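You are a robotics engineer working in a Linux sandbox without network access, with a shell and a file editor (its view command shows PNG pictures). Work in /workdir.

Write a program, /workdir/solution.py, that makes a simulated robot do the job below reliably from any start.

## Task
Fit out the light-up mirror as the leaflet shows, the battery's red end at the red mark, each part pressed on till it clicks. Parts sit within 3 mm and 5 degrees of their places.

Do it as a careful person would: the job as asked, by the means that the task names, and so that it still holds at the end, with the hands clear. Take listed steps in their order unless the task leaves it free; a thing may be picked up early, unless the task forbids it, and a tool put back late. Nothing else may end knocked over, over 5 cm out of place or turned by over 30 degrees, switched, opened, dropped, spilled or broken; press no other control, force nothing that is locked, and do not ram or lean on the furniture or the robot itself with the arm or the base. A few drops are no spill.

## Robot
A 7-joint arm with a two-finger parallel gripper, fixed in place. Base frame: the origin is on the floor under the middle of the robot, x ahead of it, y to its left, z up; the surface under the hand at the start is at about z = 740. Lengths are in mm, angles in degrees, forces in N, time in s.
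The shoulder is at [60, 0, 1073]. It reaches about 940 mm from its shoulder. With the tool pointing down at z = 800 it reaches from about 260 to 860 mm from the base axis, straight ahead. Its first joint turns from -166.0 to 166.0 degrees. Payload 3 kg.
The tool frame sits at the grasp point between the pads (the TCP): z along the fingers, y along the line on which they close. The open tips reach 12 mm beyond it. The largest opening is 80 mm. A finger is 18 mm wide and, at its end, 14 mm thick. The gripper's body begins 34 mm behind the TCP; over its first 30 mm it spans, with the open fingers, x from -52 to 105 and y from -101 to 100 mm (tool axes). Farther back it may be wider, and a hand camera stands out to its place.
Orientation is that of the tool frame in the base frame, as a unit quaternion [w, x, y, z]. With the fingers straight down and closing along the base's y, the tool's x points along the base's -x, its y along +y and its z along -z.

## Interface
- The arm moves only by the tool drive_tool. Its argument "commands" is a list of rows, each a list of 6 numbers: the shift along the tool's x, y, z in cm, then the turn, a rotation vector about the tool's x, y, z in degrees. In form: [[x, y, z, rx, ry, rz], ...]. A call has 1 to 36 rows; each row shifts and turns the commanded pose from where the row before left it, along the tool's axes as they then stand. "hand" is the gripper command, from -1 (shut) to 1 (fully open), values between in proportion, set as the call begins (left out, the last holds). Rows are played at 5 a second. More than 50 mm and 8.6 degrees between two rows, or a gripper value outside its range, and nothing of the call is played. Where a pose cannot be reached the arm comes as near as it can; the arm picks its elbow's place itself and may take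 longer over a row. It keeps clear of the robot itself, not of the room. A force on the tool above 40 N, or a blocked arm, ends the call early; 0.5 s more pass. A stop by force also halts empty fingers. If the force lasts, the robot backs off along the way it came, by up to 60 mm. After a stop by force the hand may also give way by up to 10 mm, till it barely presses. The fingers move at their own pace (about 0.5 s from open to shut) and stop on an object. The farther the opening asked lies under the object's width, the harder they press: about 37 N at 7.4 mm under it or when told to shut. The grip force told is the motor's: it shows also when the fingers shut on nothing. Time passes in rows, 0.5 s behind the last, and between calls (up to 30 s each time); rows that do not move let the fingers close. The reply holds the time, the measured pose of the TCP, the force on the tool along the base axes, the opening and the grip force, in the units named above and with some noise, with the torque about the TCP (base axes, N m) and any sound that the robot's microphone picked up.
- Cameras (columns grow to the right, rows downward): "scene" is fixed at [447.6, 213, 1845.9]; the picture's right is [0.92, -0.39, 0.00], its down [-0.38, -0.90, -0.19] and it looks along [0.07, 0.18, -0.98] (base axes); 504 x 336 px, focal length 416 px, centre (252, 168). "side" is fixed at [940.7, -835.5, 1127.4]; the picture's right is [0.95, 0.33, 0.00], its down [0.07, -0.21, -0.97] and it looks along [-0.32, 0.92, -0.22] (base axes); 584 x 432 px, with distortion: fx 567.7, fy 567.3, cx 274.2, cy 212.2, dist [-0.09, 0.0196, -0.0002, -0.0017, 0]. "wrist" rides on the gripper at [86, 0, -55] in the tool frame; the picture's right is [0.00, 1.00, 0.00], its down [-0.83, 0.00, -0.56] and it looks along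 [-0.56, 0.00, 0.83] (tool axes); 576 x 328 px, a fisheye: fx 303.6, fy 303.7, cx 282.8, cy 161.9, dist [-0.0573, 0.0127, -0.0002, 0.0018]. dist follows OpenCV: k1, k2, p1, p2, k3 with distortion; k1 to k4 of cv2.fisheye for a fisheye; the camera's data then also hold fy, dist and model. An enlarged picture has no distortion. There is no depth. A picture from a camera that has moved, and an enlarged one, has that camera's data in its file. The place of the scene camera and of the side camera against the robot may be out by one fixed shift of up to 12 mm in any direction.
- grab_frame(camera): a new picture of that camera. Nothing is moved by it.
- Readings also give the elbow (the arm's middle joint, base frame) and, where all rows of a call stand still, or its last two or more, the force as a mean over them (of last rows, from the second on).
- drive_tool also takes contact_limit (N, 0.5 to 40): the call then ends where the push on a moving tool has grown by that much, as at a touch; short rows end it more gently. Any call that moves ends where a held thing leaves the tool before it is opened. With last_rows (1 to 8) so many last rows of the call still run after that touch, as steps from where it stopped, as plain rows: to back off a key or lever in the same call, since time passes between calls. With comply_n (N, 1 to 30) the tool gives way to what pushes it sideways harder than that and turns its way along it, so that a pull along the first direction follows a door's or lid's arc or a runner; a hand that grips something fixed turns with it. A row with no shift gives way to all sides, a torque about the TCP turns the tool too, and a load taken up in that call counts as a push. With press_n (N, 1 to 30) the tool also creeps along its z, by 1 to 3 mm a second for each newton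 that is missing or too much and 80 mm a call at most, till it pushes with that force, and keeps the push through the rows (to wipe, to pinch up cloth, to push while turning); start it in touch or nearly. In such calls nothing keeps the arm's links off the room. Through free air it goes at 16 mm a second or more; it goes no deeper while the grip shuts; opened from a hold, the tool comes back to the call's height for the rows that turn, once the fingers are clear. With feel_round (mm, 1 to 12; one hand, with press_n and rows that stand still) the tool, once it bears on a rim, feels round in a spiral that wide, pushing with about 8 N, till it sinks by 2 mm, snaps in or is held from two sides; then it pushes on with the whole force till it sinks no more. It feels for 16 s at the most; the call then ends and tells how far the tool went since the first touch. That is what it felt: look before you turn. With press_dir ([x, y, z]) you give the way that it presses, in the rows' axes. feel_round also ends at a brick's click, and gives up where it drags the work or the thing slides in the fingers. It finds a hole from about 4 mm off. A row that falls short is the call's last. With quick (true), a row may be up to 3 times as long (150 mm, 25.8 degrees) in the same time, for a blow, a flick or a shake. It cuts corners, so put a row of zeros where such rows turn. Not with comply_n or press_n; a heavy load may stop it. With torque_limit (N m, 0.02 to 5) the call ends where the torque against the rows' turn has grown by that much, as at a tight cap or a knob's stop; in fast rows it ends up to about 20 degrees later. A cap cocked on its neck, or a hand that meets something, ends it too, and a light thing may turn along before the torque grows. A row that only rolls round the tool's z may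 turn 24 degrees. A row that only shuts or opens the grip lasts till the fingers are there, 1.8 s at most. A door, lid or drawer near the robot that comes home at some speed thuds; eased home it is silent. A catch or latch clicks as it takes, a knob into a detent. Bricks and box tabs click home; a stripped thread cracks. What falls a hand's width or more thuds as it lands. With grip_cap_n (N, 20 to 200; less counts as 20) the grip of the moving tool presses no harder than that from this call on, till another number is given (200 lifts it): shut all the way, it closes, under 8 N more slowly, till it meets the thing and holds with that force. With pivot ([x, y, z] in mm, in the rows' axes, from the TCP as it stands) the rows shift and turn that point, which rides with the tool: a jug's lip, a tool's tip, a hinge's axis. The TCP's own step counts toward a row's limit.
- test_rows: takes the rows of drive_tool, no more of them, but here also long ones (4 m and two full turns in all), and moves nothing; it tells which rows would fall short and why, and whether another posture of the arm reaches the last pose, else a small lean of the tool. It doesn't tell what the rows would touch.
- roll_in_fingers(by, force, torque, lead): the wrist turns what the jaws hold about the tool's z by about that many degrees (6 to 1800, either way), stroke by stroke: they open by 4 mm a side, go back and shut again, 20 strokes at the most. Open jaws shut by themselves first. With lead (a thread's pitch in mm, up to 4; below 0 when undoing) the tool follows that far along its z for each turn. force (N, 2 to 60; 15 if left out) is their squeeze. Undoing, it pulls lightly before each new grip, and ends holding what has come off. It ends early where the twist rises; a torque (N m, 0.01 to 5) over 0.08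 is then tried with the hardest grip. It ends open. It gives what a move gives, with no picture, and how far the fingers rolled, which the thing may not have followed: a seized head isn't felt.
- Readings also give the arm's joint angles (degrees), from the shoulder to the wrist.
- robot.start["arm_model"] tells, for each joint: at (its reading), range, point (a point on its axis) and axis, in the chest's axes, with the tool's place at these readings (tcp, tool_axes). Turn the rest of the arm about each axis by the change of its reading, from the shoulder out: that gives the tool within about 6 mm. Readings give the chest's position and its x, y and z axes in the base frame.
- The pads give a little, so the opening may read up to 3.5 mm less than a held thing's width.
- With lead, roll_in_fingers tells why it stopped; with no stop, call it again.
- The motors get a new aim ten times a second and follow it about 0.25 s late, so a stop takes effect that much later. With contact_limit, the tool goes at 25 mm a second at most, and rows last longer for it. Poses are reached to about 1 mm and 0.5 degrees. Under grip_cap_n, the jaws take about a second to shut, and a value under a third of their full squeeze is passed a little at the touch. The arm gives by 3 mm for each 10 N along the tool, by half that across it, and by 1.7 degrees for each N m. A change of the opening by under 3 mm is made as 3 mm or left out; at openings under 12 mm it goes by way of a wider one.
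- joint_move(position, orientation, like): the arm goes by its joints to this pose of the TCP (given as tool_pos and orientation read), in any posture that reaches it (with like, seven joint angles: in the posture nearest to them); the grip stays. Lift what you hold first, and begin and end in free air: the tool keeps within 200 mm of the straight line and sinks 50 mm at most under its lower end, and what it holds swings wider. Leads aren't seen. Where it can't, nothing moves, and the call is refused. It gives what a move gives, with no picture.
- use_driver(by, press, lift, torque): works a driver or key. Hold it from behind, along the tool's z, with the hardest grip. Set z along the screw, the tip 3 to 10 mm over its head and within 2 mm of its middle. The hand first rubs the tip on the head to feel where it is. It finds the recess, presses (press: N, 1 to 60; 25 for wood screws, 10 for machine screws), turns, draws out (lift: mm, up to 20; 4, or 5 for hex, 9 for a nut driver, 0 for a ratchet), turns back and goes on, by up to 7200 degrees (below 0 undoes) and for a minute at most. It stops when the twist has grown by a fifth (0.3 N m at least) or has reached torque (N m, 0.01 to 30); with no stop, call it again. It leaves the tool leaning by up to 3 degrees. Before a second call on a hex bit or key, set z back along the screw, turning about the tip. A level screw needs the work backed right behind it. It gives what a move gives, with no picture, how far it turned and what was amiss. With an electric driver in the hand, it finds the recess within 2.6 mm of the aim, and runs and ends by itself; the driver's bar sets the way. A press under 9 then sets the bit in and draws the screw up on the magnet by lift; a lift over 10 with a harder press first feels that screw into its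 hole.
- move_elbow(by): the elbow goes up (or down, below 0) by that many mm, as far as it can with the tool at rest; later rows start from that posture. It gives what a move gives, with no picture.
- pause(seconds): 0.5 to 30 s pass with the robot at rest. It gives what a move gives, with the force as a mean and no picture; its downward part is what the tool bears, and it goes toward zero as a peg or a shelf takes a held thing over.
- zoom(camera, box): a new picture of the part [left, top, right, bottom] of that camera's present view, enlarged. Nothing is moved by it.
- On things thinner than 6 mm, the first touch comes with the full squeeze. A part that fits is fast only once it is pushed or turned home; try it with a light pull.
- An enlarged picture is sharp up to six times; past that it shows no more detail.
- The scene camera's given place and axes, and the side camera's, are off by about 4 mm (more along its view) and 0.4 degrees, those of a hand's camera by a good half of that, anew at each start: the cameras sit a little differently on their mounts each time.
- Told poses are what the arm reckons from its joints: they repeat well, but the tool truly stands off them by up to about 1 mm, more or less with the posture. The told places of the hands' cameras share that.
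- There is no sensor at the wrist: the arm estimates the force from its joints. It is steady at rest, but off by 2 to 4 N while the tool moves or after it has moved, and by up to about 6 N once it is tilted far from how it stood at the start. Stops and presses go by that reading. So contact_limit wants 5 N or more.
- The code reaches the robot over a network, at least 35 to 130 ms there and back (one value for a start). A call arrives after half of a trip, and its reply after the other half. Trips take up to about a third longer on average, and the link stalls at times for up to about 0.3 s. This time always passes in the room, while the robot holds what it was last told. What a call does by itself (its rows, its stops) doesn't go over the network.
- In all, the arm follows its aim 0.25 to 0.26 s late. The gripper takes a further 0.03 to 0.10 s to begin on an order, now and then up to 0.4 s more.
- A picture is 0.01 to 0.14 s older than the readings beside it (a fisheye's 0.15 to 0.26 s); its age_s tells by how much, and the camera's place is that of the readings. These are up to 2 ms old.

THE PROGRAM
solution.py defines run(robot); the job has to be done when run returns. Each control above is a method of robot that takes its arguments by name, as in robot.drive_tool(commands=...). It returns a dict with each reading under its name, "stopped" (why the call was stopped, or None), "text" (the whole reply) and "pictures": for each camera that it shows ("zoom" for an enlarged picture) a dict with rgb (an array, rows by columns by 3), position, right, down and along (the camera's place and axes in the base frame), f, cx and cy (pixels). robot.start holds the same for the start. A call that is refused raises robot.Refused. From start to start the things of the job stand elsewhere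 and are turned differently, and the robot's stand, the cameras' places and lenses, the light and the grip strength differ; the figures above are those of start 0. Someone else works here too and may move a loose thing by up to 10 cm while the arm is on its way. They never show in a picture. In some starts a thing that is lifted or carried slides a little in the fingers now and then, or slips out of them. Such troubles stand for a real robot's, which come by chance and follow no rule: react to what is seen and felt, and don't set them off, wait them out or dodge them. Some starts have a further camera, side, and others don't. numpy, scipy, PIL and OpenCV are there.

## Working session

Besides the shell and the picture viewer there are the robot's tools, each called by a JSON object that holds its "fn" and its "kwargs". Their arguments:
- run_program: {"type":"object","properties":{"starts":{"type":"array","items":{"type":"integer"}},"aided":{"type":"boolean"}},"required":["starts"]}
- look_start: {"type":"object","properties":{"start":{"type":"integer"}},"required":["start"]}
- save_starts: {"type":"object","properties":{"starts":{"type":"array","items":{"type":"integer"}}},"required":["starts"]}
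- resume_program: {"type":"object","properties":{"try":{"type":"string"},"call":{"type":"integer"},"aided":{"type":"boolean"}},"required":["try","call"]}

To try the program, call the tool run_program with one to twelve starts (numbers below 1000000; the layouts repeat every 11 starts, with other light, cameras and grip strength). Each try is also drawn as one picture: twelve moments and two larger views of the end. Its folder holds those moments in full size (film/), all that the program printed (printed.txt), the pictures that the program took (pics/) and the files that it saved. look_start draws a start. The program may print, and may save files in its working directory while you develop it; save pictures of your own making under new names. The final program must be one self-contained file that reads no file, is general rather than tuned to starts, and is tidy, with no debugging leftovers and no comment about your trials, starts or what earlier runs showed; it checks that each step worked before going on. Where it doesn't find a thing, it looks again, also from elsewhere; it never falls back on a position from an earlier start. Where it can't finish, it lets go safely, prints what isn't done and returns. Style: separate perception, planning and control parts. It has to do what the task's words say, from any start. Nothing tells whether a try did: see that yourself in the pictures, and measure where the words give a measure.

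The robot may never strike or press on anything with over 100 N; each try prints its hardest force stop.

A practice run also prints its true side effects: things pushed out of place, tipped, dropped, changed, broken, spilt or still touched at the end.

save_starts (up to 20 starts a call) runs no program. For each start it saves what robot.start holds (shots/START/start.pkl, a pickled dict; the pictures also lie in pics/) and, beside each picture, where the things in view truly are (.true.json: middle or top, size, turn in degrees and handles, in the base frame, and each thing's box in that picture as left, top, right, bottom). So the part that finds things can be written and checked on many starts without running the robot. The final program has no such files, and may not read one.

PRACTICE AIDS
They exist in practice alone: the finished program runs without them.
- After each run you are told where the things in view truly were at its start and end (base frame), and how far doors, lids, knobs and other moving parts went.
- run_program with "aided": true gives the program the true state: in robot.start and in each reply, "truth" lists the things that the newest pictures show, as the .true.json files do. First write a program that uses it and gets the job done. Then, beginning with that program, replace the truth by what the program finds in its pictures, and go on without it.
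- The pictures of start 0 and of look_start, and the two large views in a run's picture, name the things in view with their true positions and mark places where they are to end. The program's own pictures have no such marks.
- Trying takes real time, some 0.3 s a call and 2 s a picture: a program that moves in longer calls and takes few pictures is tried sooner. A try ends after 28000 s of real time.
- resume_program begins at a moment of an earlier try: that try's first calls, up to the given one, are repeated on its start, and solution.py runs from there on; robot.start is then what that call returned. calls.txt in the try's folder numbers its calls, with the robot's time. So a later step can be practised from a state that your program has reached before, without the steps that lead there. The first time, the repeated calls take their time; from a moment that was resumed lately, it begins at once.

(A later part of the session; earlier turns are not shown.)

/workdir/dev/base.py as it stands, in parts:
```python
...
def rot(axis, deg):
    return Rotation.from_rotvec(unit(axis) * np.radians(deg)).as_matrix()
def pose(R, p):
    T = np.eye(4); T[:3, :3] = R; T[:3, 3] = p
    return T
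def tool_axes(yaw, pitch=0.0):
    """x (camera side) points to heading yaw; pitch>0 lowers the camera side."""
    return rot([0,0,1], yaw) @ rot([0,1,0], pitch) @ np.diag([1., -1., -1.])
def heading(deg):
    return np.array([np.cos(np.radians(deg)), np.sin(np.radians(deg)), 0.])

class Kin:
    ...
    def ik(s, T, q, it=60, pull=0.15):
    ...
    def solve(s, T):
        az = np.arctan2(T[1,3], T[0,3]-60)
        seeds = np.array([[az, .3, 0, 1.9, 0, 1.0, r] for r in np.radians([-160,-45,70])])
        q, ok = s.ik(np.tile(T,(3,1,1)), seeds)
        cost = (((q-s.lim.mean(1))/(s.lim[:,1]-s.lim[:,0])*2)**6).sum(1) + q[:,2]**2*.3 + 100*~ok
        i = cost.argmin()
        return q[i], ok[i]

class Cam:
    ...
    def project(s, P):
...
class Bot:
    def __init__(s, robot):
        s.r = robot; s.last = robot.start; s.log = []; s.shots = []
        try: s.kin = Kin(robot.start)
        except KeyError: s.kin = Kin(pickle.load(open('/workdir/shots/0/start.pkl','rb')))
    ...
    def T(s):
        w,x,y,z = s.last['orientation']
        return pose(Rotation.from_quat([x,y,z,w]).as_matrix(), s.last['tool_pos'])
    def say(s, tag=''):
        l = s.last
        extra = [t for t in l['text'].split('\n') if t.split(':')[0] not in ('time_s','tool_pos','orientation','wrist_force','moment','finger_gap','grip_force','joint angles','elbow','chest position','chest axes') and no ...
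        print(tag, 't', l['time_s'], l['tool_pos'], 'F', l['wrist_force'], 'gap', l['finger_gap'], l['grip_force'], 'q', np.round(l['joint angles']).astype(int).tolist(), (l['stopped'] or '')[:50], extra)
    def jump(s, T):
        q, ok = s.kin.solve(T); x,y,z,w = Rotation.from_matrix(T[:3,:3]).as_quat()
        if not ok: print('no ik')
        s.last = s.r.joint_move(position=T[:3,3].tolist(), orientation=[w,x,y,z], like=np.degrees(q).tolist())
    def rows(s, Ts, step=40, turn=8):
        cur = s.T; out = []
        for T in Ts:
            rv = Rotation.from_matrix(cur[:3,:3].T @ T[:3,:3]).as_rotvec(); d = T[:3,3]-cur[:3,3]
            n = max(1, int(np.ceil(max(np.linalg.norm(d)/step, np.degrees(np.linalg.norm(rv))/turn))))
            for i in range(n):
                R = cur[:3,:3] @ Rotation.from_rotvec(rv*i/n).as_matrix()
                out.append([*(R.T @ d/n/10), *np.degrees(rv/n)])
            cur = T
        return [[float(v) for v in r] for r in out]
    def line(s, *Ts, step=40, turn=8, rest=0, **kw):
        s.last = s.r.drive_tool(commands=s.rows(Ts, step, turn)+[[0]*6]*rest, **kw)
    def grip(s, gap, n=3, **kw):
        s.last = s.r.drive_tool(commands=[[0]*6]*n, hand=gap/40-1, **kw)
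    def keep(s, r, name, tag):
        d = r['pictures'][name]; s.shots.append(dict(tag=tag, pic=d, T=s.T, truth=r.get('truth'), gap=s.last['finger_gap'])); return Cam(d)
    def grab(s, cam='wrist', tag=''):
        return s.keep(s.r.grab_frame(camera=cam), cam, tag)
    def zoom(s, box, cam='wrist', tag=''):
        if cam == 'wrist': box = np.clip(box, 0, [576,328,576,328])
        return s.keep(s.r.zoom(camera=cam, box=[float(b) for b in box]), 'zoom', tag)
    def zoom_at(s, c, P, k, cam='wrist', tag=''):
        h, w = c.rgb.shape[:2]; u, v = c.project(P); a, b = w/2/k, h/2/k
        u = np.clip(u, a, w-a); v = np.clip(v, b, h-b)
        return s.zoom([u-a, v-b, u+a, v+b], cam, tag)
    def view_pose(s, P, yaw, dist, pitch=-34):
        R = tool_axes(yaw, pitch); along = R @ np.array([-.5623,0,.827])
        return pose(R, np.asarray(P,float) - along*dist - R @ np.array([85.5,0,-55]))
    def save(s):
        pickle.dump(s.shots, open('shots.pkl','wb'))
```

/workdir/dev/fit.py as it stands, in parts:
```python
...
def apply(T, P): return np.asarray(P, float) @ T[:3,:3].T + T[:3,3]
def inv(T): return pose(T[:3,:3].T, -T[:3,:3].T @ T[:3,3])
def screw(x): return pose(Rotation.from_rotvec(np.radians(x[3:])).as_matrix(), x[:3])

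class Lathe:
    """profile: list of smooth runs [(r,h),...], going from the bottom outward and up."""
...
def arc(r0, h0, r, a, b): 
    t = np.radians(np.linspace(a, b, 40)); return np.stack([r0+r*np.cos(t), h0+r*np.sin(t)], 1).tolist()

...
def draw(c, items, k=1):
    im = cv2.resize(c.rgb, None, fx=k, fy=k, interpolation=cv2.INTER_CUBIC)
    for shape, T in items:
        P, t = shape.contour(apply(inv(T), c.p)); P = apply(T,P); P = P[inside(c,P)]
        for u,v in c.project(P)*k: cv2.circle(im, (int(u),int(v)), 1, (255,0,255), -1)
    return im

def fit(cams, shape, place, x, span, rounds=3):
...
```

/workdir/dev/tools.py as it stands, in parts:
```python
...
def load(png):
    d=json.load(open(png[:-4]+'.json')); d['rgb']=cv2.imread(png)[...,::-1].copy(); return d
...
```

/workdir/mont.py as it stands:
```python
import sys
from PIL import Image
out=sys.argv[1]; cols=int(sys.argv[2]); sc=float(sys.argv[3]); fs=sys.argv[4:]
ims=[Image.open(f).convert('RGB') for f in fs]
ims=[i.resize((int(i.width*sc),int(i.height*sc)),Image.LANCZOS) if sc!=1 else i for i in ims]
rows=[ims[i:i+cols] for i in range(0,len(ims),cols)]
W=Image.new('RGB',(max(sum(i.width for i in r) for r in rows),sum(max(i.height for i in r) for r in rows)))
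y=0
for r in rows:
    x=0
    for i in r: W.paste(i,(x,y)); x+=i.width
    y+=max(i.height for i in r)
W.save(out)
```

View /workdir/m1.png

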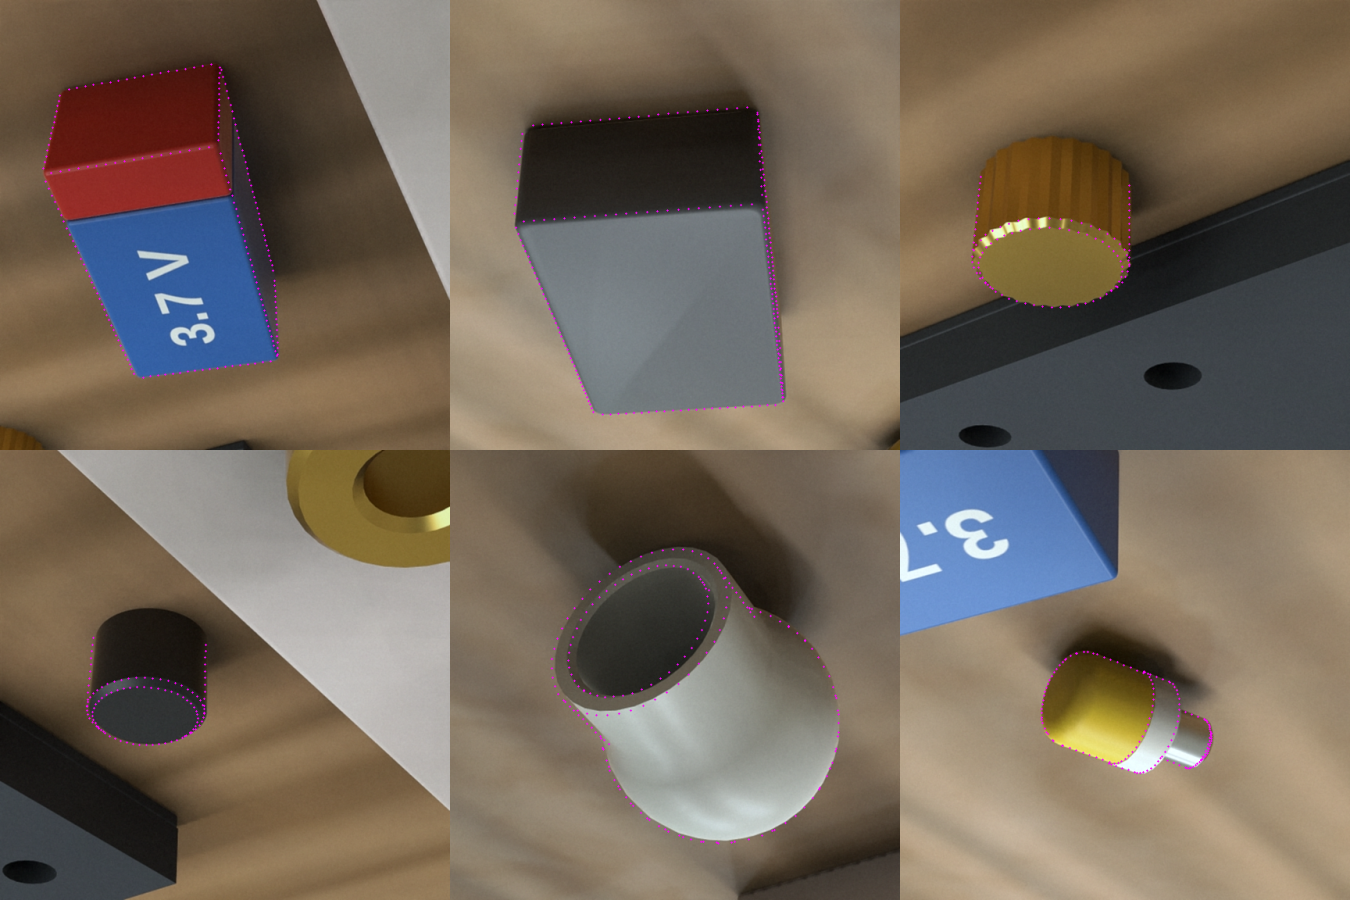

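```bash
cd /workdir && cat >> dev/fit.py <<'E'
LA=Lathe([(0,-10),(3.35,-10)],[(3.35,-10),(4.35,-9)],[(4.35,-9),(4.35,0)],[(4.35,0),(8,0)],[(8,0),(8,5)],[(7.8,5),(7.8,14)]+arc(3.8,14,4,0,90)+[(0,18)])
GL=Lathe([(12,-16),(12,-26)],[(12,-26),(15,-26)],[(15,-26),(15,-12.3)]+arc(0,0,19.4,-39,90))
HE0=np.array([1.04,-.95,-2.05,-.19,-.3,.05])
def fixcam(c):
    C=pose(c.R.T,c.p)@screw(HE0); c.p=C[:3,3]; c.R=C[:3,:3].T; return c
def up(T,dz): return pose(T[:3,:3],T[:3,3]+[0,0,dz])
E
cat > dev/e4.py <<'E'
def run(robot):
    b = Bot(robot)
    P=np.array([640,0,740.])
    b.jump(pose(tool_axes(180),P+[0,0,120])); b.grip(26)
    for pitch in (20,30,40,50,-30,-45,-52,-60,-70):
        yaw = 180 if pitch>0 else -10
        t=np.radians(abs(pitch)); h=max(16,96*np.sin(t)-48*np.cos(t) if pitch>0 else 52*np.sin(t)-45*np.cos(t))
        R=tool_axes(yaw,pitch)
        b.jump(pose(R,P+[0,0,h+60])); b.line(pose(R,P+[0,0,h+12]))
        b.line(pose(R,P+[0,0,h-15]),step=1,contact_limit=5); b.say(f'pitch {pitch} exp {h:.1f}')
        b.line(pose(R,P+[0,0,h+70]))
E
cat dev/base.py dev/fit.py dev/e4.py > solution.py
```

```text
(no output)
```

{"fn": "run_program", "kwargs": {"starts": [0]}}

```text
start 0: the program ran to its end; ended at 77 s after 38 calls; force stops 0; side effects: none; picture: runs/010_start0/film.png
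truly, at the start (base frame, mm): mirror frame middle [490.0, 362.0, 759.0], turned -45.0 degrees; plug-in lamp middle [826.0, 284.0, 748.0], turned -123.0 degrees; frosted globe middle [182.0, 628.0, 758.0], turned -36.0 degrees; plug-in lamp middle [799.0, 314.0, 748.0], turned 9.0 degrees; frosted globe middle [448.0, 645.0, 758.0], turned -162.0 degrees; plug-in lamp middle [789.0, 258.0, 748.0], turned 116.0 degrees; frosted globe middle [424.0, 569.0, 758.0], turned -65.0 degrees; plug-in lamp middle [875.0, 145.0, 748.0], turned 33.0 degrees; frosted globe middle [264.0, 482.0, 758.0], turned 39.0 degrees; plug-in lamp middle [628.0, 143.0, 748.0], turned -24.0 degrees; frosted globe middle [118.0, 519.0, 758.0], turned -45.0 degrees; plug-in lamp middle [756.0, 383.0, 748.0], turned -46.0 degrees; frosted globe middle [525.0, 593.0, 758.0], turned 107.0 degrees; plug-in lamp middle [800.0, 0.0, 748.0], turned -99.0 degrees; frosted globe middle [347.0, 595.0, 758.0], turned -106.0 degrees; plug-in lamp middle [886.0, 214.0, 748.0], turned 39.0 degrees
truly, at the end (base frame, mm): mirror frame middle [490.0, 362.0, 759.0], turned -45.0 degrees; plug-in lamp middle [826.0, 284.0, 748.0], turned -123.0 degrees; frosted globe middle [182.0, 628.0, 758.0], turned -36.0 degrees; plug-in lamp middle [799.0, 314.0, 748.0], turned 9.0 degrees; frosted globe middle [448.0, 645.0, 758.0], turned -162.0 degrees; plug-in lamp middle [789.0, 258.0, 748.0], turned 116.0 degrees; frosted globe middle [424.0, 569.0, 758.0], turned -65.0 degrees; plug-in lamp middle [875.0, 145.0, 748.0], turned 33.0 degrees; frosted globe middle [264.0, 482.0, 758.0], turned 39.0 degrees; plug-in lamp middle [628.0, 143.0, 748.0], turned -24.0 degrees; frosted globe middle [118.0, 519.0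, 758.0], turned -45.0 degrees; plug-in lamp middle [756.0, 383.0, 748.0], turned -46.0 degrees; frosted globe middle [525.0, 593.0, 758.0], turned 107.0 degrees; plug-in lamp middle [800.0, 0.0, 748.0], turned -99.0 degrees; frosted globe middle [347.0, 595.0, 758.0], turned -106.0 degrees; plug-in lamp middle [886.0, 214.0, 748.0], turned 39.0 degrees
pitch 20 exp 16.0 t 11.2 [639.4, -0.3, 754.3] F [-0.9, 2.0, 0.9] gap 26.2 0.1 q [5, 38, 2, 125, 46, -5, -40] stopped in row 18: the force on the tool changed b []
pitch 30 exp 16.0 t 19.5 [639.4, 0.2, 755.0] F [0.2, 1.9, -0.5] gap 26.2 0.1 q [32, 44, -24, 115, 124, 9, -104] stopped in row 17: the force on the tool changed b []
pitch 40 exp 24.9 t 26.9 [640.2, -0.1, 763.4] F [-1.6, 1.6, 0.8] gap 26.2 0.1 q [50, 50, -43, 120, 145, 23, -113] stopped in row 16: the force on the tool changed b []
pitch 50 exp 42.7 t 33.9 [640.3, -0.0, 781.5] F [-0.7, 0.9, 0.4] gap 26.2 0.1 q [62, 56, -54, 125, 160, 34, -117] stopped in row 16: the force on the tool changed b []
pitch -30 exp 16.0 t 45.1 [639.9, 0.3, 754.9] F [0.1, 1.9, -0.1] gap 26.2 0.1 q [23, 44, -27, 130, -25, -22, -136] stopped in row 18: the force on the tool changed b []
pitch -45 exp 16.0 t 54.3 [640.3, 1.1, 754.6] F [-1.1, 0.5, -1.5] gap 26.2 0.0 q [-28, 40, 25, 121, -152, 27, -36] stopped in row 16: the force on the tool changed b []
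pitch -52 exp 16.0 t 61.3 [639.3, -0.3, 754.1] F [-0.8, 0.8, 3.0] gap 26.2 0.1 q [-22, 39, 21, 124, -160, 35, -24] stopped in row 16: the force on the tool changed b []
no ik
pitch -60 exp 22.5 t 68.4 [640.2, 0.4, 761.8] F [-0.6, 1.5, 2.4] gap 26.2 0.0 q [-8, 36, 9, 127, -164, 44, -12] stopped in row 16: the force on the tool changed b []
no ik
pitch -70 exp 33.5 t 75.8 [639.8, -0.2, 773.5] F [-1.4, 2.6, 0.4] gap 26.2 0.1 q [24, 38, -18, 131, -163, 54, 8] stopped in row 15: the force on the tool changed b []
```

```bash
cd /workdir && cat > dev/e5.py <<'E'
def run(robot):
    b = Bot(robot)
    def err(T): 
        return np.round(b.T[:3,3]-T[:3,3],1).tolist(), np.round(np.degrees(Rotation.from_matrix(b.T[:3,:3]@T[:3,:3].T).as_rotvec()),1).tolist(), np.round(b.last['joint angles']).astype(int).tolist(), b.last['wrist_force'], b.last['time_s']
    for R,P in ((tool_axes(200),[520,200,860]),(tool_axes(110,40),[600,150,860])):
        T=pose(R,P); b.jump(T); print('jump',*err(T))
        for i in range(2):
            b.last=robot.drive_tool(commands=[[0]*6]*2); print(' zero',*err(T))
        for d in ([0,0,-30],[.5,0,0],[.5,0,0],[.5,0,0],[0,1,0],[0,0,-5],[0,0,-5]):
            T=pose(R,T[:3,3]+d); b.last=robot.drive_tool(commands=[[*(R.T@d/10).tolist(),0,0,0]]); print(' open',d,*err(T))
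        b.last=robot.pause(seconds=2); print(' pause',*err(T))
        for i in range(4):
            b.line(T); print(' closed',*err(T))
        T=up(T,-10); b.line(T,step=1); print(' slow',*err(T))
        T=up(T,-10); b.line(T,step=1,contact_limit=8); print(' slowc',*err(T))
        T=up(T,-10); b.line(T,step=3,contact_limit=8); print(' slowc',*err(T))
E
cat dev/base.py dev/fit.py dev/e5.py > solution.py
```

```text
(no output)
```

{"fn": "run_program", "kwargs": {"starts": [0]}}

```text
start 0: the program ran to its end; ended at 47 s after 36 calls; force stops 3, the hardest at 116 N; side effects: mirror frame is still touched; picture: runs/011_start0/film.png
truly, at the start (base frame, mm): mirror frame middle [490.0, 362.0, 759.0], turned -45.0 degrees; plug-in lamp middle [826.0, 284.0, 748.0], turned -123.0 degrees; frosted globe middle [182.0, 628.0, 758.0], turned -36.0 degrees; plug-in lamp middle [799.0, 314.0, 748.0], turned 9.0 degrees; frosted globe middle [448.0, 645.0, 758.0], turned -162.0 degrees; plug-in lamp middle [789.0, 258.0, 748.0], turned 116.0 degrees; frosted globe middle [424.0, 569.0, 758.0], turned -65.0 degrees; plug-in lamp middle [875.0, 145.0, 748.0], turned 33.0 degrees; frosted globe middle [264.0, 482.0, 758.0], turned 39.0 degrees; plug-in lamp middle [628.0, 143.0, 748.0], turned -24.0 degrees; frosted globe middle [118.0, 519.0, 758.0], turned -45.0 degrees; plug-in lamp middle [756.0, 383.0, 748.0], turned -46.0 degrees; frosted globe middle [525.0, 593.0, 758.0], turned 107.0 degrees; plug-in lamp middle [800.0, 0.0, 748.0], turned -99.0 degrees; frosted globe middle [347.0, 595.0, 758.0], turned -106.0 degrees; plug-in lamp middle [886.0, 214.0, 748.0], turned 39.0 degrees
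truly, at the end (base frame, mm): mirror frame middle [510.0, 355.0, 759.0], turned -42.0 degrees; plug-in lamp middle [826.0, 284.0, 748.0], turned -123.0 degrees; frosted globe middle [182.0, 628.0, 758.0], turned -36.0 degrees; plug-in lamp middle [799.0, 314.0, 748.0], turned 9.0 degrees; frosted globe middle [448.0, 645.0, 758.0], turned -162.0 degrees; plug-in lamp middle [789.0, 258.0, 748.0], turned 116.0 degrees; frosted globe middle [424.0, 569.0, 758.0], turned -65.0 degrees; plug-in lamp middle [875.0, 145.0, 748.0], turned 33.0 degrees; frosted globe middle [264.0, 482.0, 758.0], turned 39.0 degrees; plug-in lamp middle [628.0, 143.0, 748.0], turned -24.0 degrees; frosted globe middle [118.0, 519.0, 758.0], turned -45.0 degrees; plug-in lamp middle [756.0, 383.0, 748.0], turned -46.0 degrees; frosted globe middle [525.0, 593.0, 758.0], turned 107.0 degrees; plug-in lamp middle [800.0, 0.0, 748.0], turned -99.0 degrees; frosted globe middle [347.0, 595.0, 758.0], turned -106.0 degrees; plug-in lamp middle [886.0, 214.0, 748.0], turned 39.0 degrees
 -0.2] [24, 20, -1, 136, 1, 24, 3] [-1.6, 1.8, -0.8] 12.8
 closed [-0.7, 0.1, 0.0] [0.0, 0.0, 0.3] [24, 19, -1, 136, 1, 24, 3] [-0.7, 2.2, -0.4] 13.6
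 closed [0.6, 0.5, 0.0] [0.0, 0.0, -0.2] [24, 20, -1, 136, 1, 24, 3] [-1.7, 2.2, -1.0] 14.4
 closed [0.2, -0.5, -0.3] [0.0, 0.0, -0.2] [24, 19, -1, 136, 1, 24, 3] [-2.4, 1.4, -0.4] 15.2
 closed [-0.7, -0.1, 1.0] [0.0, 0.0, 0.3] [24, 19, -1, 137, 1, 24, 3] [-2.3, 0.5, -0.3] 15.9
 slow [0.8, 0.5, 0.0] [0.0, 0.0, 0.3] [24, 21, -1, 136, 1, 23, 3] [-0.8, 2.2, -1.0] 18.9
 slowc [0.6, 0.3, -0.4] [-0.0, 0.1, -0.2] [24, 23, -1, 136, 1, 22, 3] [-0.6, 0.5, -1.6] 21.7
 slowc [-1.1, 0.1, -0.1] [-0.0, 0.1, -0.2] [24, 24, -1, 136, 1, 20, 3] [-2.1, 0.3, -1.0] 23.1
jump [-79.9, 47.4, -80.4] [22.0, 40.9, 76.5] [29, 26, -5, 134, 5, 24, 9] [0.1, 1.3, 2.3] 24.4
 zero [-79.9, 47.4, -80.4] [21.9, 41.0, 76.5] [29, 26, -5, 134, 5, 24, 9] [0.4, 1.8, 2.2] 25.4
 zero [-79.9, 47.4, -80.4] [21.9, 41.0, 76.5] [29, 26, -5, 134, 5, 24, 9] [0.6, 1.8, 2.2] 26.4
 open [0, 0, -30] [-85.2, 46.2, -51.3] [23.1, 37.1, 76.5] [27, 25, -3, 136, 8, 19, 8] [0.1, 0.1, -0.7] 27.4
 open [0.5, 0, 0] [-86.0, 47.4, -52.0] [22.4, 38.0, 76.6] [28, 25, -4, 136, 6, 19, 8] [-2.4, 1.3, 1.2] 28.2
 open [0.5, 0, 0] [-86.5, 48.2, -51.9] [22.3, 38.0, 76.5] [28, 25, -4, 136, 6, 19, 9] [-1.9, 0.8, -0.5] 29.0
 open [0.5, 0, 0] [-86.3, 49.4, -52.1] [22.4, 38.0, 76.6] [28, 25, -4, 136, 6, 19, 9] [-2.2, 0.4, 1.7] 29.8
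 open [0, 1, 0] [-86.9, 47.4, -52.1] [22.3, 38.0, 76.5] [28, 25, -4, 136, 6, 19, 9] [-1.4, 1.7, -0.7] 30.5
 open [0, 0, -5] [-87.9, 47.7, -47.2] [22.5, 37.4, 76.6] [28, 25, -3, 136, 7, 18, 8] [0.9, 1.8, 4.5] 31.3
 open [0, 0, -5] [-89.6, 48.0, -42.7] [22.8, 36.9, 76.6] [27, 25, -3, 137, 7, 18, 8] [2.9, 2.2, 11.0] 32.1
 pause [-89.8, 48.0, -42.8] [22.8, 36.9, 76.6] [27, 25, -3, 137, 7, 18, 8] [2.8, 2.3, 10.7] 34.7
 closed [-76.3, 38.8, -37.8] [18.8, 30.7, 62.3] [41, 26, -16, 138, 3, 14, 28] [-4.1, 2.7, 4.1] 36.0
 closed [-1.5, 1.7, 0.0] [0.1, 0.2, -0.1] [82, 53, -57, 122, 7, 35, 98] [-0.9, 3.4, 0.4] 38.4
 closed [-0.1, 0.1, -0.3] [-0.6, -0.0, -0.0] [82, 54, -57, 122, 6, 35, 99] [-1.7, 3.1, 0.7] 39.2
 closed [0.0, 0.2, 0.2] [0.4, 0.1, 0.1] [82, 53, -57, 122, 7, 34, 98] [-3.4, 2.9, -1.5] 40.0
 slow [0.1, 0.0, -0.6] [-0.3, -0.2, 0.1] [81, 54, -56, 122, 7, 34, 99] [-2.3, 2.1, 0.6] 42.8
 slowc [0.0, 0.1, 1.1] [0.1, 0.4, 0.1] [80, 55, -55, 121, 7, 33, 99] [-1.5, 1.8, 3.4] 45.4
 slowc [0.0, -0.1, 10.3] [0.9, 0.3, 0.5] [80, 54, -55, 122, 8, 32, 98] [-1.6, 2.1, 1.3] 46.5
```

```bash
cd /workdir; head -12 $(ls -d runs/* | tail -1)/printed.txt
```

```text
jump [0.1, -0.2, 0.3] [0.1, 0.1, -0.1] [27, 13, -4, 137, 2, 30, 2] [-2.9, 1.2, -1.8] 2.7
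 zero [-0.2, 0.2, 0.3] [0.0, 0.0, -0.2] [27, 13, -4, 137, 2, 30, 2] [-2.9, 1.3, -1.7] 3.7
 zero [-0.2, 0.2, 0.3] [0.0, 0.0, -0.2] [27, 13, -4, 137, 2, 30, 2] [-2.9, 1.2, -1.7] 4.7
 open [0, 0, -30] [-0.4, 0.1, -0.2] [-0.0, 0.1, -0.2] [25, 18, -1, 137, 1, 25, 3] [-1.5, 2.5, -1.1] 5.4
 open [0.5, 0, 0] [0.1, -0.6, -0.5] [0.0, 0.0, -0.2] [24, 18, -1, 137, 1, 25, 3] [-2.1, 1.7, -0.8] 6.2
 open [0.5, 0, 0] [-0.4, -0.5, -0.4] [0.0, 0.0, -0.2] [24, 18, -1, 137, 1, 25, 3] [-2.1, 1.7, -0.8] 7.1
 open [0.5, 0, 0] [0.2, -0.1, -0.4] [-0.0, 0.1, -0.2] [24, 18, -1, 137, 1, 26, 3] [-2.6, 2.0, -0.4] 7.8
 open [0, 1, 0] [0.3, -1.1, -0.3] [0.0, 0.0, -0.2] [24, 18, -1, 137, 1, 26, 3] [-2.6, 2.0, -0.4] 8.6
 open [0, 0, -5] [0.2, -0.2, 0.0] [0.0, 0.0, -0.2] [24, 19, -1, 136, 1, 25, 3] [0.0, 1.3, 0.2] 9.4
 open [0, 0, -5] [0.2, -0.3, -0.5] [-0.0, 0.1, -0.2] [24, 20, -1, 136, 1, 24, 3] [-1.4, 1.8, -0.8] 10.2
 pause [0.2, -0.3, -0.3] [0.0, 0.0, -0.2] [24, 20, -1, 136, 1, 24, 3] [-1.6, 1.8, -0.8] 12.8
 closed [-0.7, 0.1, 0.0] [0.0, 0.0, 0.3] [24, 19, -1, 136, 1, 24, 3] [-0.7, 2.2, -0.4] 13.6
```

```bash
cd /workdir && python3 - <<'E'
s=open('dev/base.py').read()
s=s.replace("""        cur = s.T; out = []
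""","""        cur = s.cmd; out = []
""")
s=s.replace("s.r = robot; s.last = robot.start;","s.r = robot; s.last = robot.start; s.cmd = s.T;")
s=s.replace("""like=np.degrees(q).tolist())
""","""like=np.degrees(q).tolist())
        s.cmd = T
        if s.last['stopped']: s.say('JUMP STOPPED'); raise SystemExit
""")
s=s.replace("""+[[0]*6]*rest, **kw)
""","""+[[0]*6]*rest, **kw)
        s.cmd = Ts[-1]
        if s.last['stopped'] or 'press_n' in kw: s.resync()
    def resync(s):
        s.cmd = pose(s.cmd[:3,:3], [s.cmd[0,3], s.cmd[1,3], s.T[2,3]])
    def goto(s, T, z=930):
        s.line(pose(s.cmd[:3,:3],[*s.cmd[:2,3],max(z,s.cmd[2,3])])); s.jump(pose(T[:3,:3],[*T[:2,3],z])); s.line(T)
""")
s=s.replace("for r in np.radians([-160,-45,70])])\n        q, ok = s.ik(np.tile(T,(3,1,1)), seeds)","for r in np.radians([-160,-45,70])]+[[az+a,.6,-a,1.9,w,.8,r] for a in (-.7,.7) for w in (-1.5,1.5) for r in (-2,.5)])\n        q, ok = s.ik(np.tile(T,(len(seeds),1,1)), seeds)")
open('dev/base.py','w').write(s)
E
cat >> dev/fit.py <<'E'
def look(b,P,k=4,tag=''):
    b.last=b.r.pause(seconds=.5)
    T=b.T; d=dict(b.r.start['pictures']['wrist']) if 'wrist' in b.r.start.get('pictures',{}) else dict(f=303.6,fy=303.7,cx=282.8,cy=161.9,dist=[-0.0573,0.0127,-0.0002,0.0018],model='fisheye')
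    d.update(position=apply(T,[85.5,0,-55]),right=T[:3,1],down=T[:3,:3]@[-.827,0,-.5623],along=T[:3,:3]@[-.5623,0,.827])
    u,v=Cam(d).project(P); a=164/k*1.2
    return fixcam(b.zoom([u-a,v-a,u+a,v+a],tag=tag))
def lying(x,z=748,tilt=90): return pose(rot([0,0,1],x[2])@rot([0,1,0],tilt),[x[0],x[1],z])
def side(b,P,k=6,tag='side'):
    S=pickle.load(open('/workdir/shots/0/start.pkl','rb')); c=Cam(S['pictures']['side']); b.zoom_at(c,P,k,'side',tag)
def show(name,c,items): cv2.imwrite(name+'.png',draw(c,items)[...,::-1])
FR0=pose(rot([0,0,1],-45.43),[490.45,361.26,766])
E
cat > dev/e6.py <<'E'
def run(robot):
    b = Bot(robot)
    L=lying([631.4,141,156.2]); a=L[:3,2]
    b.grip(28)
    G=pose(tool_axes(156.2),[*(L[:2,3]+8*a[:2]),753.8])
    b.goto(up(G,30)); b.line(G,step=10); b.say('down'); b.grip(0,4); b.say('grip')
    b.line(up(G,60)); c=look(b,apply(b.T,[0,0,5]),tag='hand')
    S=pose(tool_axes(60),[540,60,754.3])   # top toward heading 60, pin toward 240
    b.goto(up(S,20)); b.line(S,step=10); b.say('down'); b.grip(28); b.line(up(S,50))
    x=[*(S[:2,3]-8*heading(60)[:2]),60]
    c=look(b,lying(x)[:3,3]); x,q=fit([c],LA,lying,x,[4,4,10]); print(x,q); show('a',c,[(LA,lying(x))])
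    L=lying(x); a=L[:3,2]; th=50
    R=tool_axes(x[2]+180,-th); p=L[:3,3]+13*a-R[:,2]*3; p[2]=740+15.7
    G=pose(R,p); b.goto(up(G,30)); b.line(G,step=10); b.say('down'); b.grip(0,4); b.say('grip'); H=inv(b.T)@L
    b.line(up(G,60))
    c=look(b,apply(b.T@H,[0,0,3]),tag='hand'); T=b.T
    pl=lambda y:T@pose(np.eye(3),y[:3])@H@pose(rot([0,1,0],y[3]),[0,0,0])
    y,q=fit([c],LA,pl,[0,0,0,0],[2,1,2,8]); print('inhand',y,q); show('b',c,[(LA,pl(y))]); H=inv(T)@pl(y); print(H.round(2))
    ax=H[:3,2]; phi=np.degrees(np.arctan2(-ax[0],-ax[2])); print('phi',phi)
    sock=apply(FR0,[116,-46,12]); R=tool_axes(280,phi); o=R@H[:3,3]
    G=pose(R,sock-o); b.goto(up(G,20)); b.say('hover')
    c=look(b,sock+[0,0,12],3,tag='hover'); show('c',c,[(LA,b.T@H)])
    b.line(up(G,-6),step=1,contact_limit=6); b.say('ins'); print('proud',(b.T@H)[:3,3]-sock)
    c=look(b,sock+[0,0,8],3,tag='ins')
    b.line(up(G,-8),step=.5,contact_limit=28); b.say('ins2'); print('proud',(b.T@H)[:3,3]-sock)
    c=look(b,sock+[0,0,8],3,tag='ins')
    b.grip(28); b.line(up(G,40)); c=look(b,sock+[0,0,8],3,tag='after'); show('d',c,[(LA,pose(np.eye(3),sock))])
    b.save()
E
cat dev/base.py dev/fit.py dev/e6.py > solution.py
```

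```text
(no output)
```

{"fn": "run_program", "kwargs": {"starts": [0]}}

```text
start 0: the program ran to its end; ended at 54 s after 40 calls; force stops 0; side effects: none; picture: runs/012_start0/film.png
truly, at the start (base frame, mm): mirror frame middle [490.0, 362.0, 759.0], turned -45.0 degrees; plug-in lamp middle [826.0, 284.0, 748.0], turned -123.0 degrees; frosted globe middle [182.0, 628.0, 758.0], turned -36.0 degrees; plug-in lamp middle [799.0, 314.0, 748.0], turned 9.0 degrees; frosted globe middle [448.0, 645.0, 758.0], turned -162.0 degrees; plug-in lamp middle [789.0, 258.0, 748.0], turned 116.0 degrees; frosted globe middle [424.0, 569.0, 758.0], turned -65.0 degrees; plug-in lamp middle [875.0, 145.0, 748.0], turned 33.0 degrees; frosted globe middle [264.0, 482.0, 758.0], turned 39.0 degrees; plug-in lamp middle [628.0, 143.0, 748.0], turned -24.0 degrees; frosted globe middle [118.0, 519.0, 758.0], turned -45.0 degrees; plug-in lamp middle [756.0, 383.0, 748.0], turned -46.0 degrees; frosted globe middle [525.0, 593.0, 758.0], turned 107.0 degrees; plug-in lamp middle [800.0, 0.0, 748.0], turned -99.0 degrees; frosted globe middle [347.0, 595.0, 758.0], turned -106.0 degrees; plug-in lamp middle [886.0, 214.0, 748.0], turned 39.0 degrees
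truly, at the end (base frame, mm): mirror frame middle [490.0, 362.0, 759.0], turned -45.0 degrees; plug-in lamp middle [826.0, 284.0, 748.0], turned -123.0 degrees; frosted globe middle [182.0, 628.0, 758.0], turned -36.0 degrees; plug-in lamp middle [799.0, 314.0, 748.0], turned 9.0 degrees; frosted globe middle [448.0, 645.0, 758.0], turned -162.0 degrees; plug-in lamp middle [789.0, 258.0, 748.0], turned 116.0 degrees; frosted globe middle [424.0, 569.0, 758.0], turned -65.0 degrees; plug-in lamp middle [875.0, 145.0, 748.0], turned 33.0 degrees; frosted globe middle [264.0, 482.0, 758.0], turned 39.0 degrees; plug-in lamp middle [539.0, 247.0, 783.0], turned -94.0 degrees; frosted globe middle [118.0, 519.0, 758.0], turned -45.0 degrees; plug-in lamp middle [756.0, 383.0, 748.0], turned -46.0 degrees; frosted globe middle [525.0, 593.0, 758.0], turned 107.0 degrees; plug-in lamp middle [800.0, 0.0, 748.0], turned -99.0 degrees; frosted globe middle [347.0, 595.0, 758.0], turned -106.0 degrees; plug-in lamp middle [886.0, 214.0, 748.0], turned 39.0 degrees
down t 7.0 [624.4, 144.3, 753.8] F [-0.8, 0.4, -0.6] gap 28.5 0.1 q [16, 37, -1, 118, 1, 25, 38]  []
grip t 8.6 [624.2, 144.2, 753.5] F [-1.1, 0.2, -0.4] gap 14.7 36.8 q [16, 37, -1, 118, 1, 25, 38]  ['mean force: [-1.08, 0.21, -0.44]']
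down t 17.7 [539.5, 59.8, 754.2] F [-2.1, 2.6, -0.8] gap 14.7 36.8 q [75, 57, -60, 131, 79, 47, 77]  []
[533.75547901  53.89773683  60.07282015] 0.8181818181818182
down t 28.9 [541.6, 67.2, 755.5] F [-2.6, 2.4, 1.2] gap 27.5 0.2 q [20, 43, -1, 107, -31, 74, -20]  []
grip t 30.5 [541.5, 67.1, 755.5] F [-1.7, 1.7, -0.1] gap 14.4 37.3 q [20, 43, -1, 107, -31, 74, -20]  ['mean force: [-1.84, 1.85, 0.05]']
inhand [ 0.14822734 -0.12028776 -1.54492134 -0.61309432] 0.7842105263157895
[[-7.700e-01 -0.000e+00 -6.400e-01  4.280e+00]
 [-0.000e+00  1.000e+00 -0.000e+00  1.000e-02]
 [ 6.400e-01 -0.000e+00 -7.700e-01  1.499e+01]
 [ 0.000e+00  0.000e+00  0.000e+00  1.000e+00]]
phi 39.51801939632541
hover t 38.9 [540.3, 240.0, 812.9] F [-1.5, 0.3, -1.2] gap 14.4 36.9 q [14, 26, 6, 127, 66, 41, -138]  []
ins t 43.2 [540.2, 240.5, 801.4] F [-2.2, 2.7, 1.3] gap 14.4 36.7 q [15, 28, 4, 126, 67, 41, -140] stopped in row 13: the force on the tool changed b []
proud [0.0380315  0.31651699 9.11766564]
ins2 t 49.8 [540.7, 240.5, 800.8] F [-3.8, -0.7, -0.3] gap 14.7 36.7 q [15, 28, 4, 126, 67, 41, -139] stopped in row 24: the force on the tool changed b []
proud [0.4423649  0.35723874 8.54282549]
```

```bash
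cd /workdir; R=runs/012_start0; ls $R/pics | grep png | tr '\n' ' '; Z=($(ls $R/pics/*zoom.png)); python3 mont.py m1.png 4 0.7 ${Z[0]} $R/a.png $R/b.png $R/c.png ${Z[4]} ${Z[5]} $R/d.png
```

```text
000_scene.png 000_side.png 000_wrist.png 010_zoom.png 020_zoom.png 030_zoom.png 036_zoom.png 040_zoom.png 044_zoom.png 048_zoom.png 
```

View /workdir/m1.png

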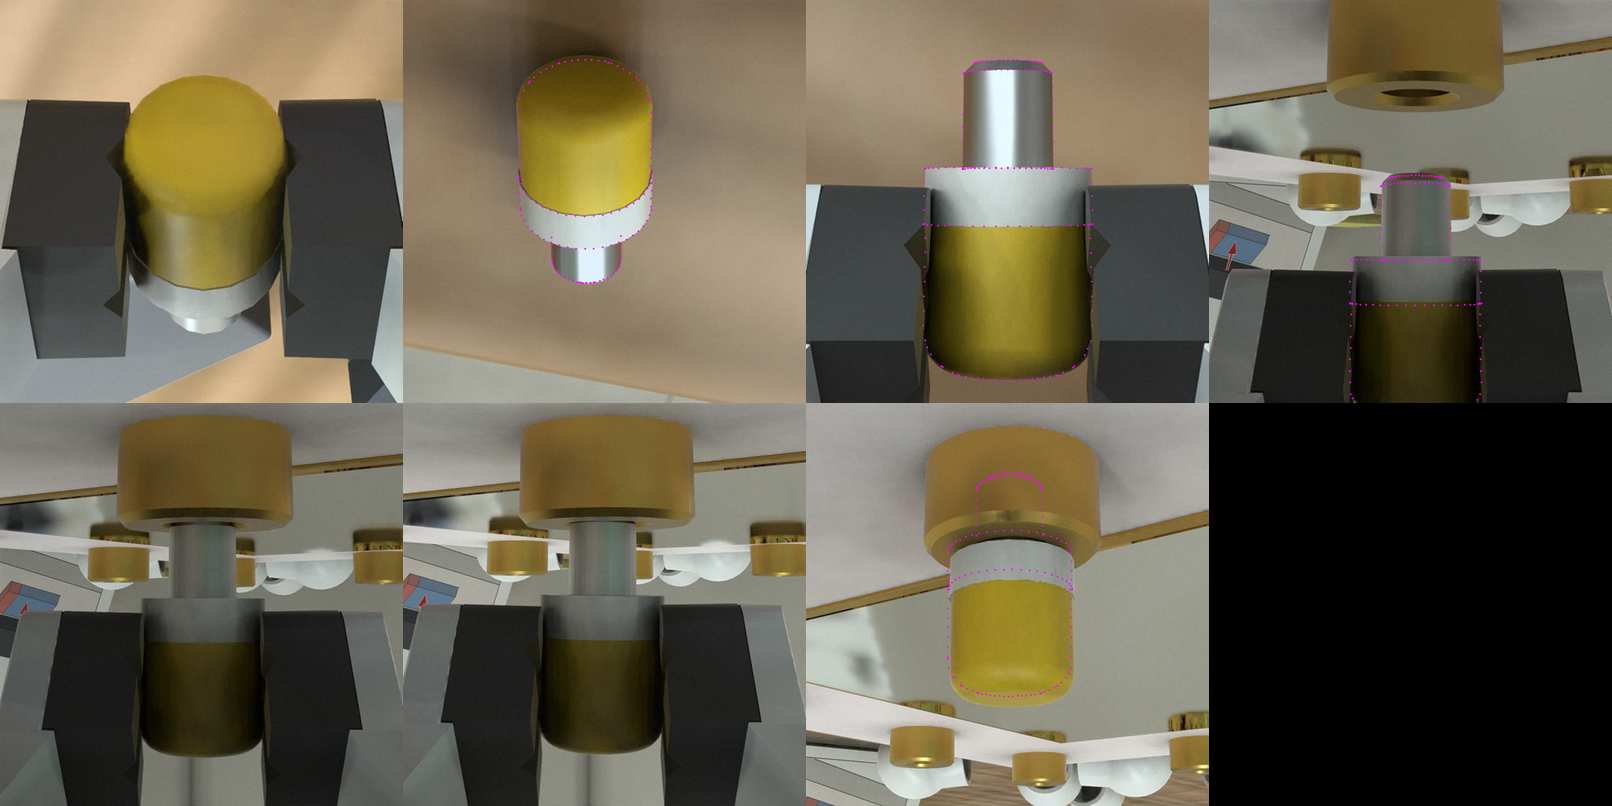

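```bash
cd /workdir && python3 - <<'E'
s=open('dev/e6.py').read()
s=s[:s.index("    b.line(up(G,-6),step=1,contact_limit=6)")]+'''
    ex,ey=heading(280),heading(10)
    def proud(): return np.round((b.T@H)[:3,3]-sock,1)@np.array([ex,ey,[0,0,1]]).T
    for dx,dy in ((-2,0),(-1.3,0),(-.6,0),(0,0),(.6,0),(1.3,0),(2,0)):
        G2=pose(R,G[:3,3]+dx*ex+dy*ey); b.line(up(G2,13)); b.line(up(G2,4),step=1,contact_limit=7); print(dx,dy,proud().round(1),b.last['wrist_force'],bool(b.last['stopped']))
        b.line(up(G2,13))
    for dx,dy in ((2.5,0),(0,-2.5)):
        G2=pose(R,G[:3,3]+dx*ex+dy*ey); b.line(up(G2,13)); b.line(up(G2,4),step=1,contact_limit=5); print(dx,dy,proud().round(1),b.last['wrist_force'],bool(b.last['stopped']))
        b.last=robot.drive_tool(commands=[[0]*6]*10,press_n=8 if dx else 25,feel_round=4,press_dir=(R.T@[0,0,-1]).tolist()); b.say('feel'); print(proud().round(1))
        b.cmd=b.T
        c=look(b,sock+[0,0,8],3,tag='ins')
        if dx: b.line(up(b.cmd,14))
    b.grip(28); b.line(up(G,40)); c=look(b,sock+[0,0,8],3,tag='after'); show('d',c,[(LA,pose(np.eye(3),sock))])
    b.save()
'''
open('dev/e7.py','w').write(s)
E
cat dev/base.py dev/fit.py dev/e7.py > solution.py
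```

```text
(no output)
```

{"fn": "run_program", "kwargs": {"starts": [0]}}

```text
start 0: the program ran to its end; ended at 102 s after 66 calls; force stops 0; side effects: none; picture: runs/013_start0/film.png
truly, at the start (base frame, mm): mirror frame middle [490.0, 362.0, 759.0], turned -45.0 degrees; plug-in lamp middle [826.0, 284.0, 748.0], turned -123.0 degrees; frosted globe middle [182.0, 628.0, 758.0], turned -36.0 degrees; plug-in lamp middle [799.0, 314.0, 748.0], turned 9.0 degrees; frosted globe middle [448.0, 645.0, 758.0], turned -162.0 degrees; plug-in lamp middle [789.0, 258.0, 748.0], turned 116.0 degrees; frosted globe middle [424.0, 569.0, 758.0], turned -65.0 degrees; plug-in lamp middle [875.0, 145.0, 748.0], turned 33.0 degrees; frosted globe middle [264.0, 482.0, 758.0], turned 39.0 degrees; plug-in lamp middle [628.0, 143.0, 748.0], turned -24.0 degrees; frosted globe middle [118.0, 519.0, 758.0], turned -45.0 degrees; plug-in lamp middle [756.0, 383.0, 748.0], turned -46.0 degrees; frosted globe middle [525.0, 593.0, 758.0], turned 107.0 degrees; plug-in lamp middle [800.0, 0.0, 748.0], turned -99.0 degrees; frosted globe middle [347.0, 595.0, 758.0], turned -106.0 degrees; plug-in lamp middle [886.0, 214.0, 748.0], turned 39.0 degrees
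truly, at the end (base frame, mm): mirror frame middle [490.0, 360.0, 759.0], turned -46.0 degrees; plug-in lamp middle [826.0, 284.0, 748.0], turned -123.0 degrees; frosted globe middle [182.0, 628.0, 758.0], turned -36.0 degrees; plug-in lamp middle [799.0, 314.0, 748.0], turned 9.0 degrees; frosted globe middle [448.0, 645.0, 758.0], turned -162.0 degrees; plug-in lamp middle [789.0, 258.0, 748.0], turned 116.0 degrees; frosted globe middle [424.0, 569.0, 758.0], turned -65.0 degrees; plug-in lamp middle [875.0, 145.0, 748.0], turned 33.0 degrees; frosted globe middle [264.0, 482.0, 758.0], turned 39.0 degrees; plug-in lamp middle [538.0, 244.0, 782.0], turned -64.0 degrees; frosted globe middle [118.0, 519.0, 758.0], turned -45.0 degrees; plug-in lamp middle [756.0, 383.0, 748.0], turned -46.0 degrees; frosted globe middle [525.0, 593.0, 758.0], turned 107.0 degrees; plug-in lamp middle [800.0, 0.0, 748.0], turned -99.0 degrees; frosted globe middle [347.0, 595.0, 758.0], turned -106.0 degrees; plug-in lamp middle [886.0, 214.0, 748.0], turned 39.0 degrees
down t 8.4 [624.1, 143.8, 754.1] F [-0.1, 4.1, -0.6] gap 28.5 0.0 q [15, 37, -1, 118, 1, 25, 37]  []
grip t 10.0 [624.1, 143.8, 753.7] F [-0.2, 4.3, -0.5] gap 14.7 36.9 q [15, 37, -1, 118, 1, 25, 37]  ['mean force: [-0.22, 4.35, -0.68]']
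down t 19.1 [540.0, 60.1, 754.5] F [-0.1, 1.4, -0.6] gap 14.7 36.5 q [74, 57, -60, 131, 79, 47, 78]  []
[537.90650349  51.59919631  60.00405001] 0.7816901408450704
down t 30.3 [545.7, 64.9, 755.8] F [-4.8, 3.1, -1.5] gap 27.8 0.1 q [19, 44, -1, 106, -31, 74, -20]  []
grip t 31.9 [545.5, 64.9, 755.8] F [-4.5, 2.8, -1.6] gap 14.7 37.0 q [19, 44, -1, 107, -31, 74, -20]  ['mean force: [-4.66, 2.9, -1.7]']
inhand [ 0.19718167 -0.2515     -0.8697454  -0.76856329] 0.7157894736842105
[[-0.77  0.   -0.63  4.06]
 [ 0.    1.    0.   -0.36]
 [ 0.63  0.   -0.77 15.88]
 [ 0.    0.    0.    1.  ]]
phi 39.2241494853609
hover t 40.2 [540.1, 239.6, 813.1] F [-0.7, 1.1, -0.5] gap 14.7 37.8 q [15, 26, 4, 127, 66, 41, -138]  []
-2 0 [-1.6  0.1  9.6] [-2.9, 0.7, -0.4] True
-1.3 0 [-1.5  0.2  9.8] [-2.0, 2.7, 0.1] True
-0.6 0 [-0.4  0.2  8.9] [-3.3, 0.1, -0.7] True
0 0 [-0.3  0.4  8.5] [-2.6, 1.0, -1.1] True
0.6 0 [0.5 0.1 7.7] [-1.2, 2.2, 0.2] True
1.3 0 [0.5 0.  3.9] [-0.9, 1.3, -1.0] False
2 0 [ 0.4 -0.3  3.8] [-2.4, 0.8, -1.1] False
2.5 0 [ 0.6 -0.2  3.9] [-0.7, 3.0, -2.5] False
feel t 88.4 [540.5, 236.5, 793.1] F [0.9, 8.7, 3.1] gap 14.4 36.8 q [13, 29, 6, 126, 66, 40, -140]  ['mean force: [-2.38, 1.8, 6.03]', 'the tool went since the first touch: [0.2, -2.2, -0.7]']
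[ 2.9 -0.   0.3]
0 -2.5 [ 3.1 -4.2  9. ] [-2.9, -0.7, -1.2] True
feel t 97.5 [539.3, 235.5, 792.1] F [-2.0, 0.5, -2.5] gap 14.7 37.0 q [12, 29, 7, 126, 65, 39, -140] stopped in row 10: it sank and bears again, or is  ['mean force: [-2.26, 0.68, 7.53]', 'the tool went since the first touch: [2.9, -0.2, -9.8]', 'heard: snap']
[ 3.9 -1.3 -0.8]
```

```bash
cd /workdir && tail -3 runs/013_start0/calls.txt | cut -c1-150; cat >> dev/fit.py <<'E'
SOCK=Lathe([(11.5,0),(11.5,11)],[(11.5,11),(10.5,12)],[(10.5,12),(5.75,12)],[(5.75,12),(4.75,11)],[(4.75,11),(4.75,0)])
def flat(x,z): return pose(rot([0,0,1],x[2] if len(x)>2 else 0),[x[0],x[1],z])
def refit_frame(b,F):
    b.goto(b.view_pose(F[:3,3],200,300,-20),z=960); pts=[]; M=[(-116,100),(116,100),(-116,-46),(116,27)]
    for m in M:
        W=apply(F,[*m,0]); c=look(b,W,5,'sock'); x,q=fit([c],SOCK,lambda x:flat(x,766),W[:2],[7,7],4); pts.append(x)
    M=np.array(M,float); pts=np.array(pts); A=M-M.mean(0); B=pts-pts.mean(0)
    a=np.degrees(np.arctan2((A[:,0]*B[:,1]-A[:,1]*B[:,0]).sum(),(A*B).sum())); o=pts.mean(0)-rot([0,0,1],a)[:2,:2]@M.mean(0)
    F=flat([*o,a],766); print('frame',o.round(2),round(a,2),(apply(F,np.c_[M,M[:,0]*0])[:,:2]-pts).round(2).tolist()); return F
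def push(b,G,depth,H=None,tag=''):
    b.line(up(G,-depth),step=1,contact_limit=7); b.say(tag+' touch'); print('   above',(b.T[:3,3]-G[:3,3]).round(1))
    b.line(up(G,-8),step=.5,contact_limit=30); b.say(tag+' press'); print('   above',(b.T[:3,3]-G[:3,3]).round(1))
E
cat > dev/e8.py <<'E'
def run(robot):
    b = Bot(robot); b.cmd=pose(tool_axes(280,39.2),b.T[:3,3])
    F=refit_frame(b,flat([490,360,-46],766))
    b.grip(52)
    G=pose(tool_axes(-51+180),[265.9,479,761])
    b.goto(up(G,40)); b.line(G,step=10); b.grip(0,4); b.say('grip')
    b.line(up(G,60)); c=look(b,apply(b.T,[0,0,5]),2,tag='hand')
    S=pose(tool_axes(240),[540,60,761.3])
    b.goto(up(S,20)); b.line(S,step=10); b.say('down'); b.grip(52); b.line(up(S,50))
    gl=lambda x:lying(x,758.4,85.5)
    x=[540,60,60]
    for i in range(2):
        c=look(b,gl(x)[:3,3],2.5,'globe'); x,q=fit([c],GL,gl,x,[4,4,10]); print(x,q); show('a',c,[(GL,gl(x))])
    L=gl(x); th=54
    R=tool_axes(x[2]+180,-th); p=L[:3,3]-R[:,2]*3+[0,0,1]
    G=pose(R,p); b.goto(up(G,40)); b.line(G,step=10); b.say('down'); b.grip(0,4); b.say('grip'); H=inv(b.T)@L
    b.line(up(G,60))
    c=look(b,apply(b.T@H,[0,0,-5]),2,tag='hand'); T=b.T
    pl=lambda y:T@pose(np.eye(3),y[:3])@H@pose(rot([0,1,0],y[3])@rot([1,0,0],y[4]),[0,0,0])
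    y,q=fit([c],GL,pl,[0,0,0,0,0],[2,1,2,8,3]); print('inhand',y,q); show('b',c,[(GL,pl(y))])
    ax=H[:3,2]; phi=np.degrees(np.arctan2(-ax[0],-ax[2])); print('phi',phi)
    sock=apply(F,[116,-46,26]); R=tool_axes(280,phi); H[1,3]=0; o=R@H[:3,3]
    G=pose(R,sock-o); b.goto(up(G,40)); b.say('hover')
    c=look(b,sock,2,tag='hover'); show('c',c,[(GL,b.T@H)])
    b.line(up(G,16),step=3,contact_limit=7); b.say('in')
    b.line(up(G,-2),step=1,contact_limit=7); b.say('touch'); print('   above',(b.T[:3,3]-G[:3,3]).round(1))
    c=look(b,sock-[0,0,10],2,tag='ins')
    b.line(up(G,-8),step=.5,contact_limit=30); b.say('press'); print('   above',(b.T[:3,3]-G[:3,3]).round(1))
    c=look(b,sock-[0,0,10],2,tag='ins')
    b.grip(50); b.line(up(G,50)); c=look(b,sock,2,tag='after'); show('d',c,[(GL,pose(np.eye(3),sock))])
    b.save()
E
cat dev/base.py dev/fit.py dev/e8.py > solution.py
```

```text
64 101.1 s drive_tool
65 102.2 s pause
66 102.2 s zoom
```

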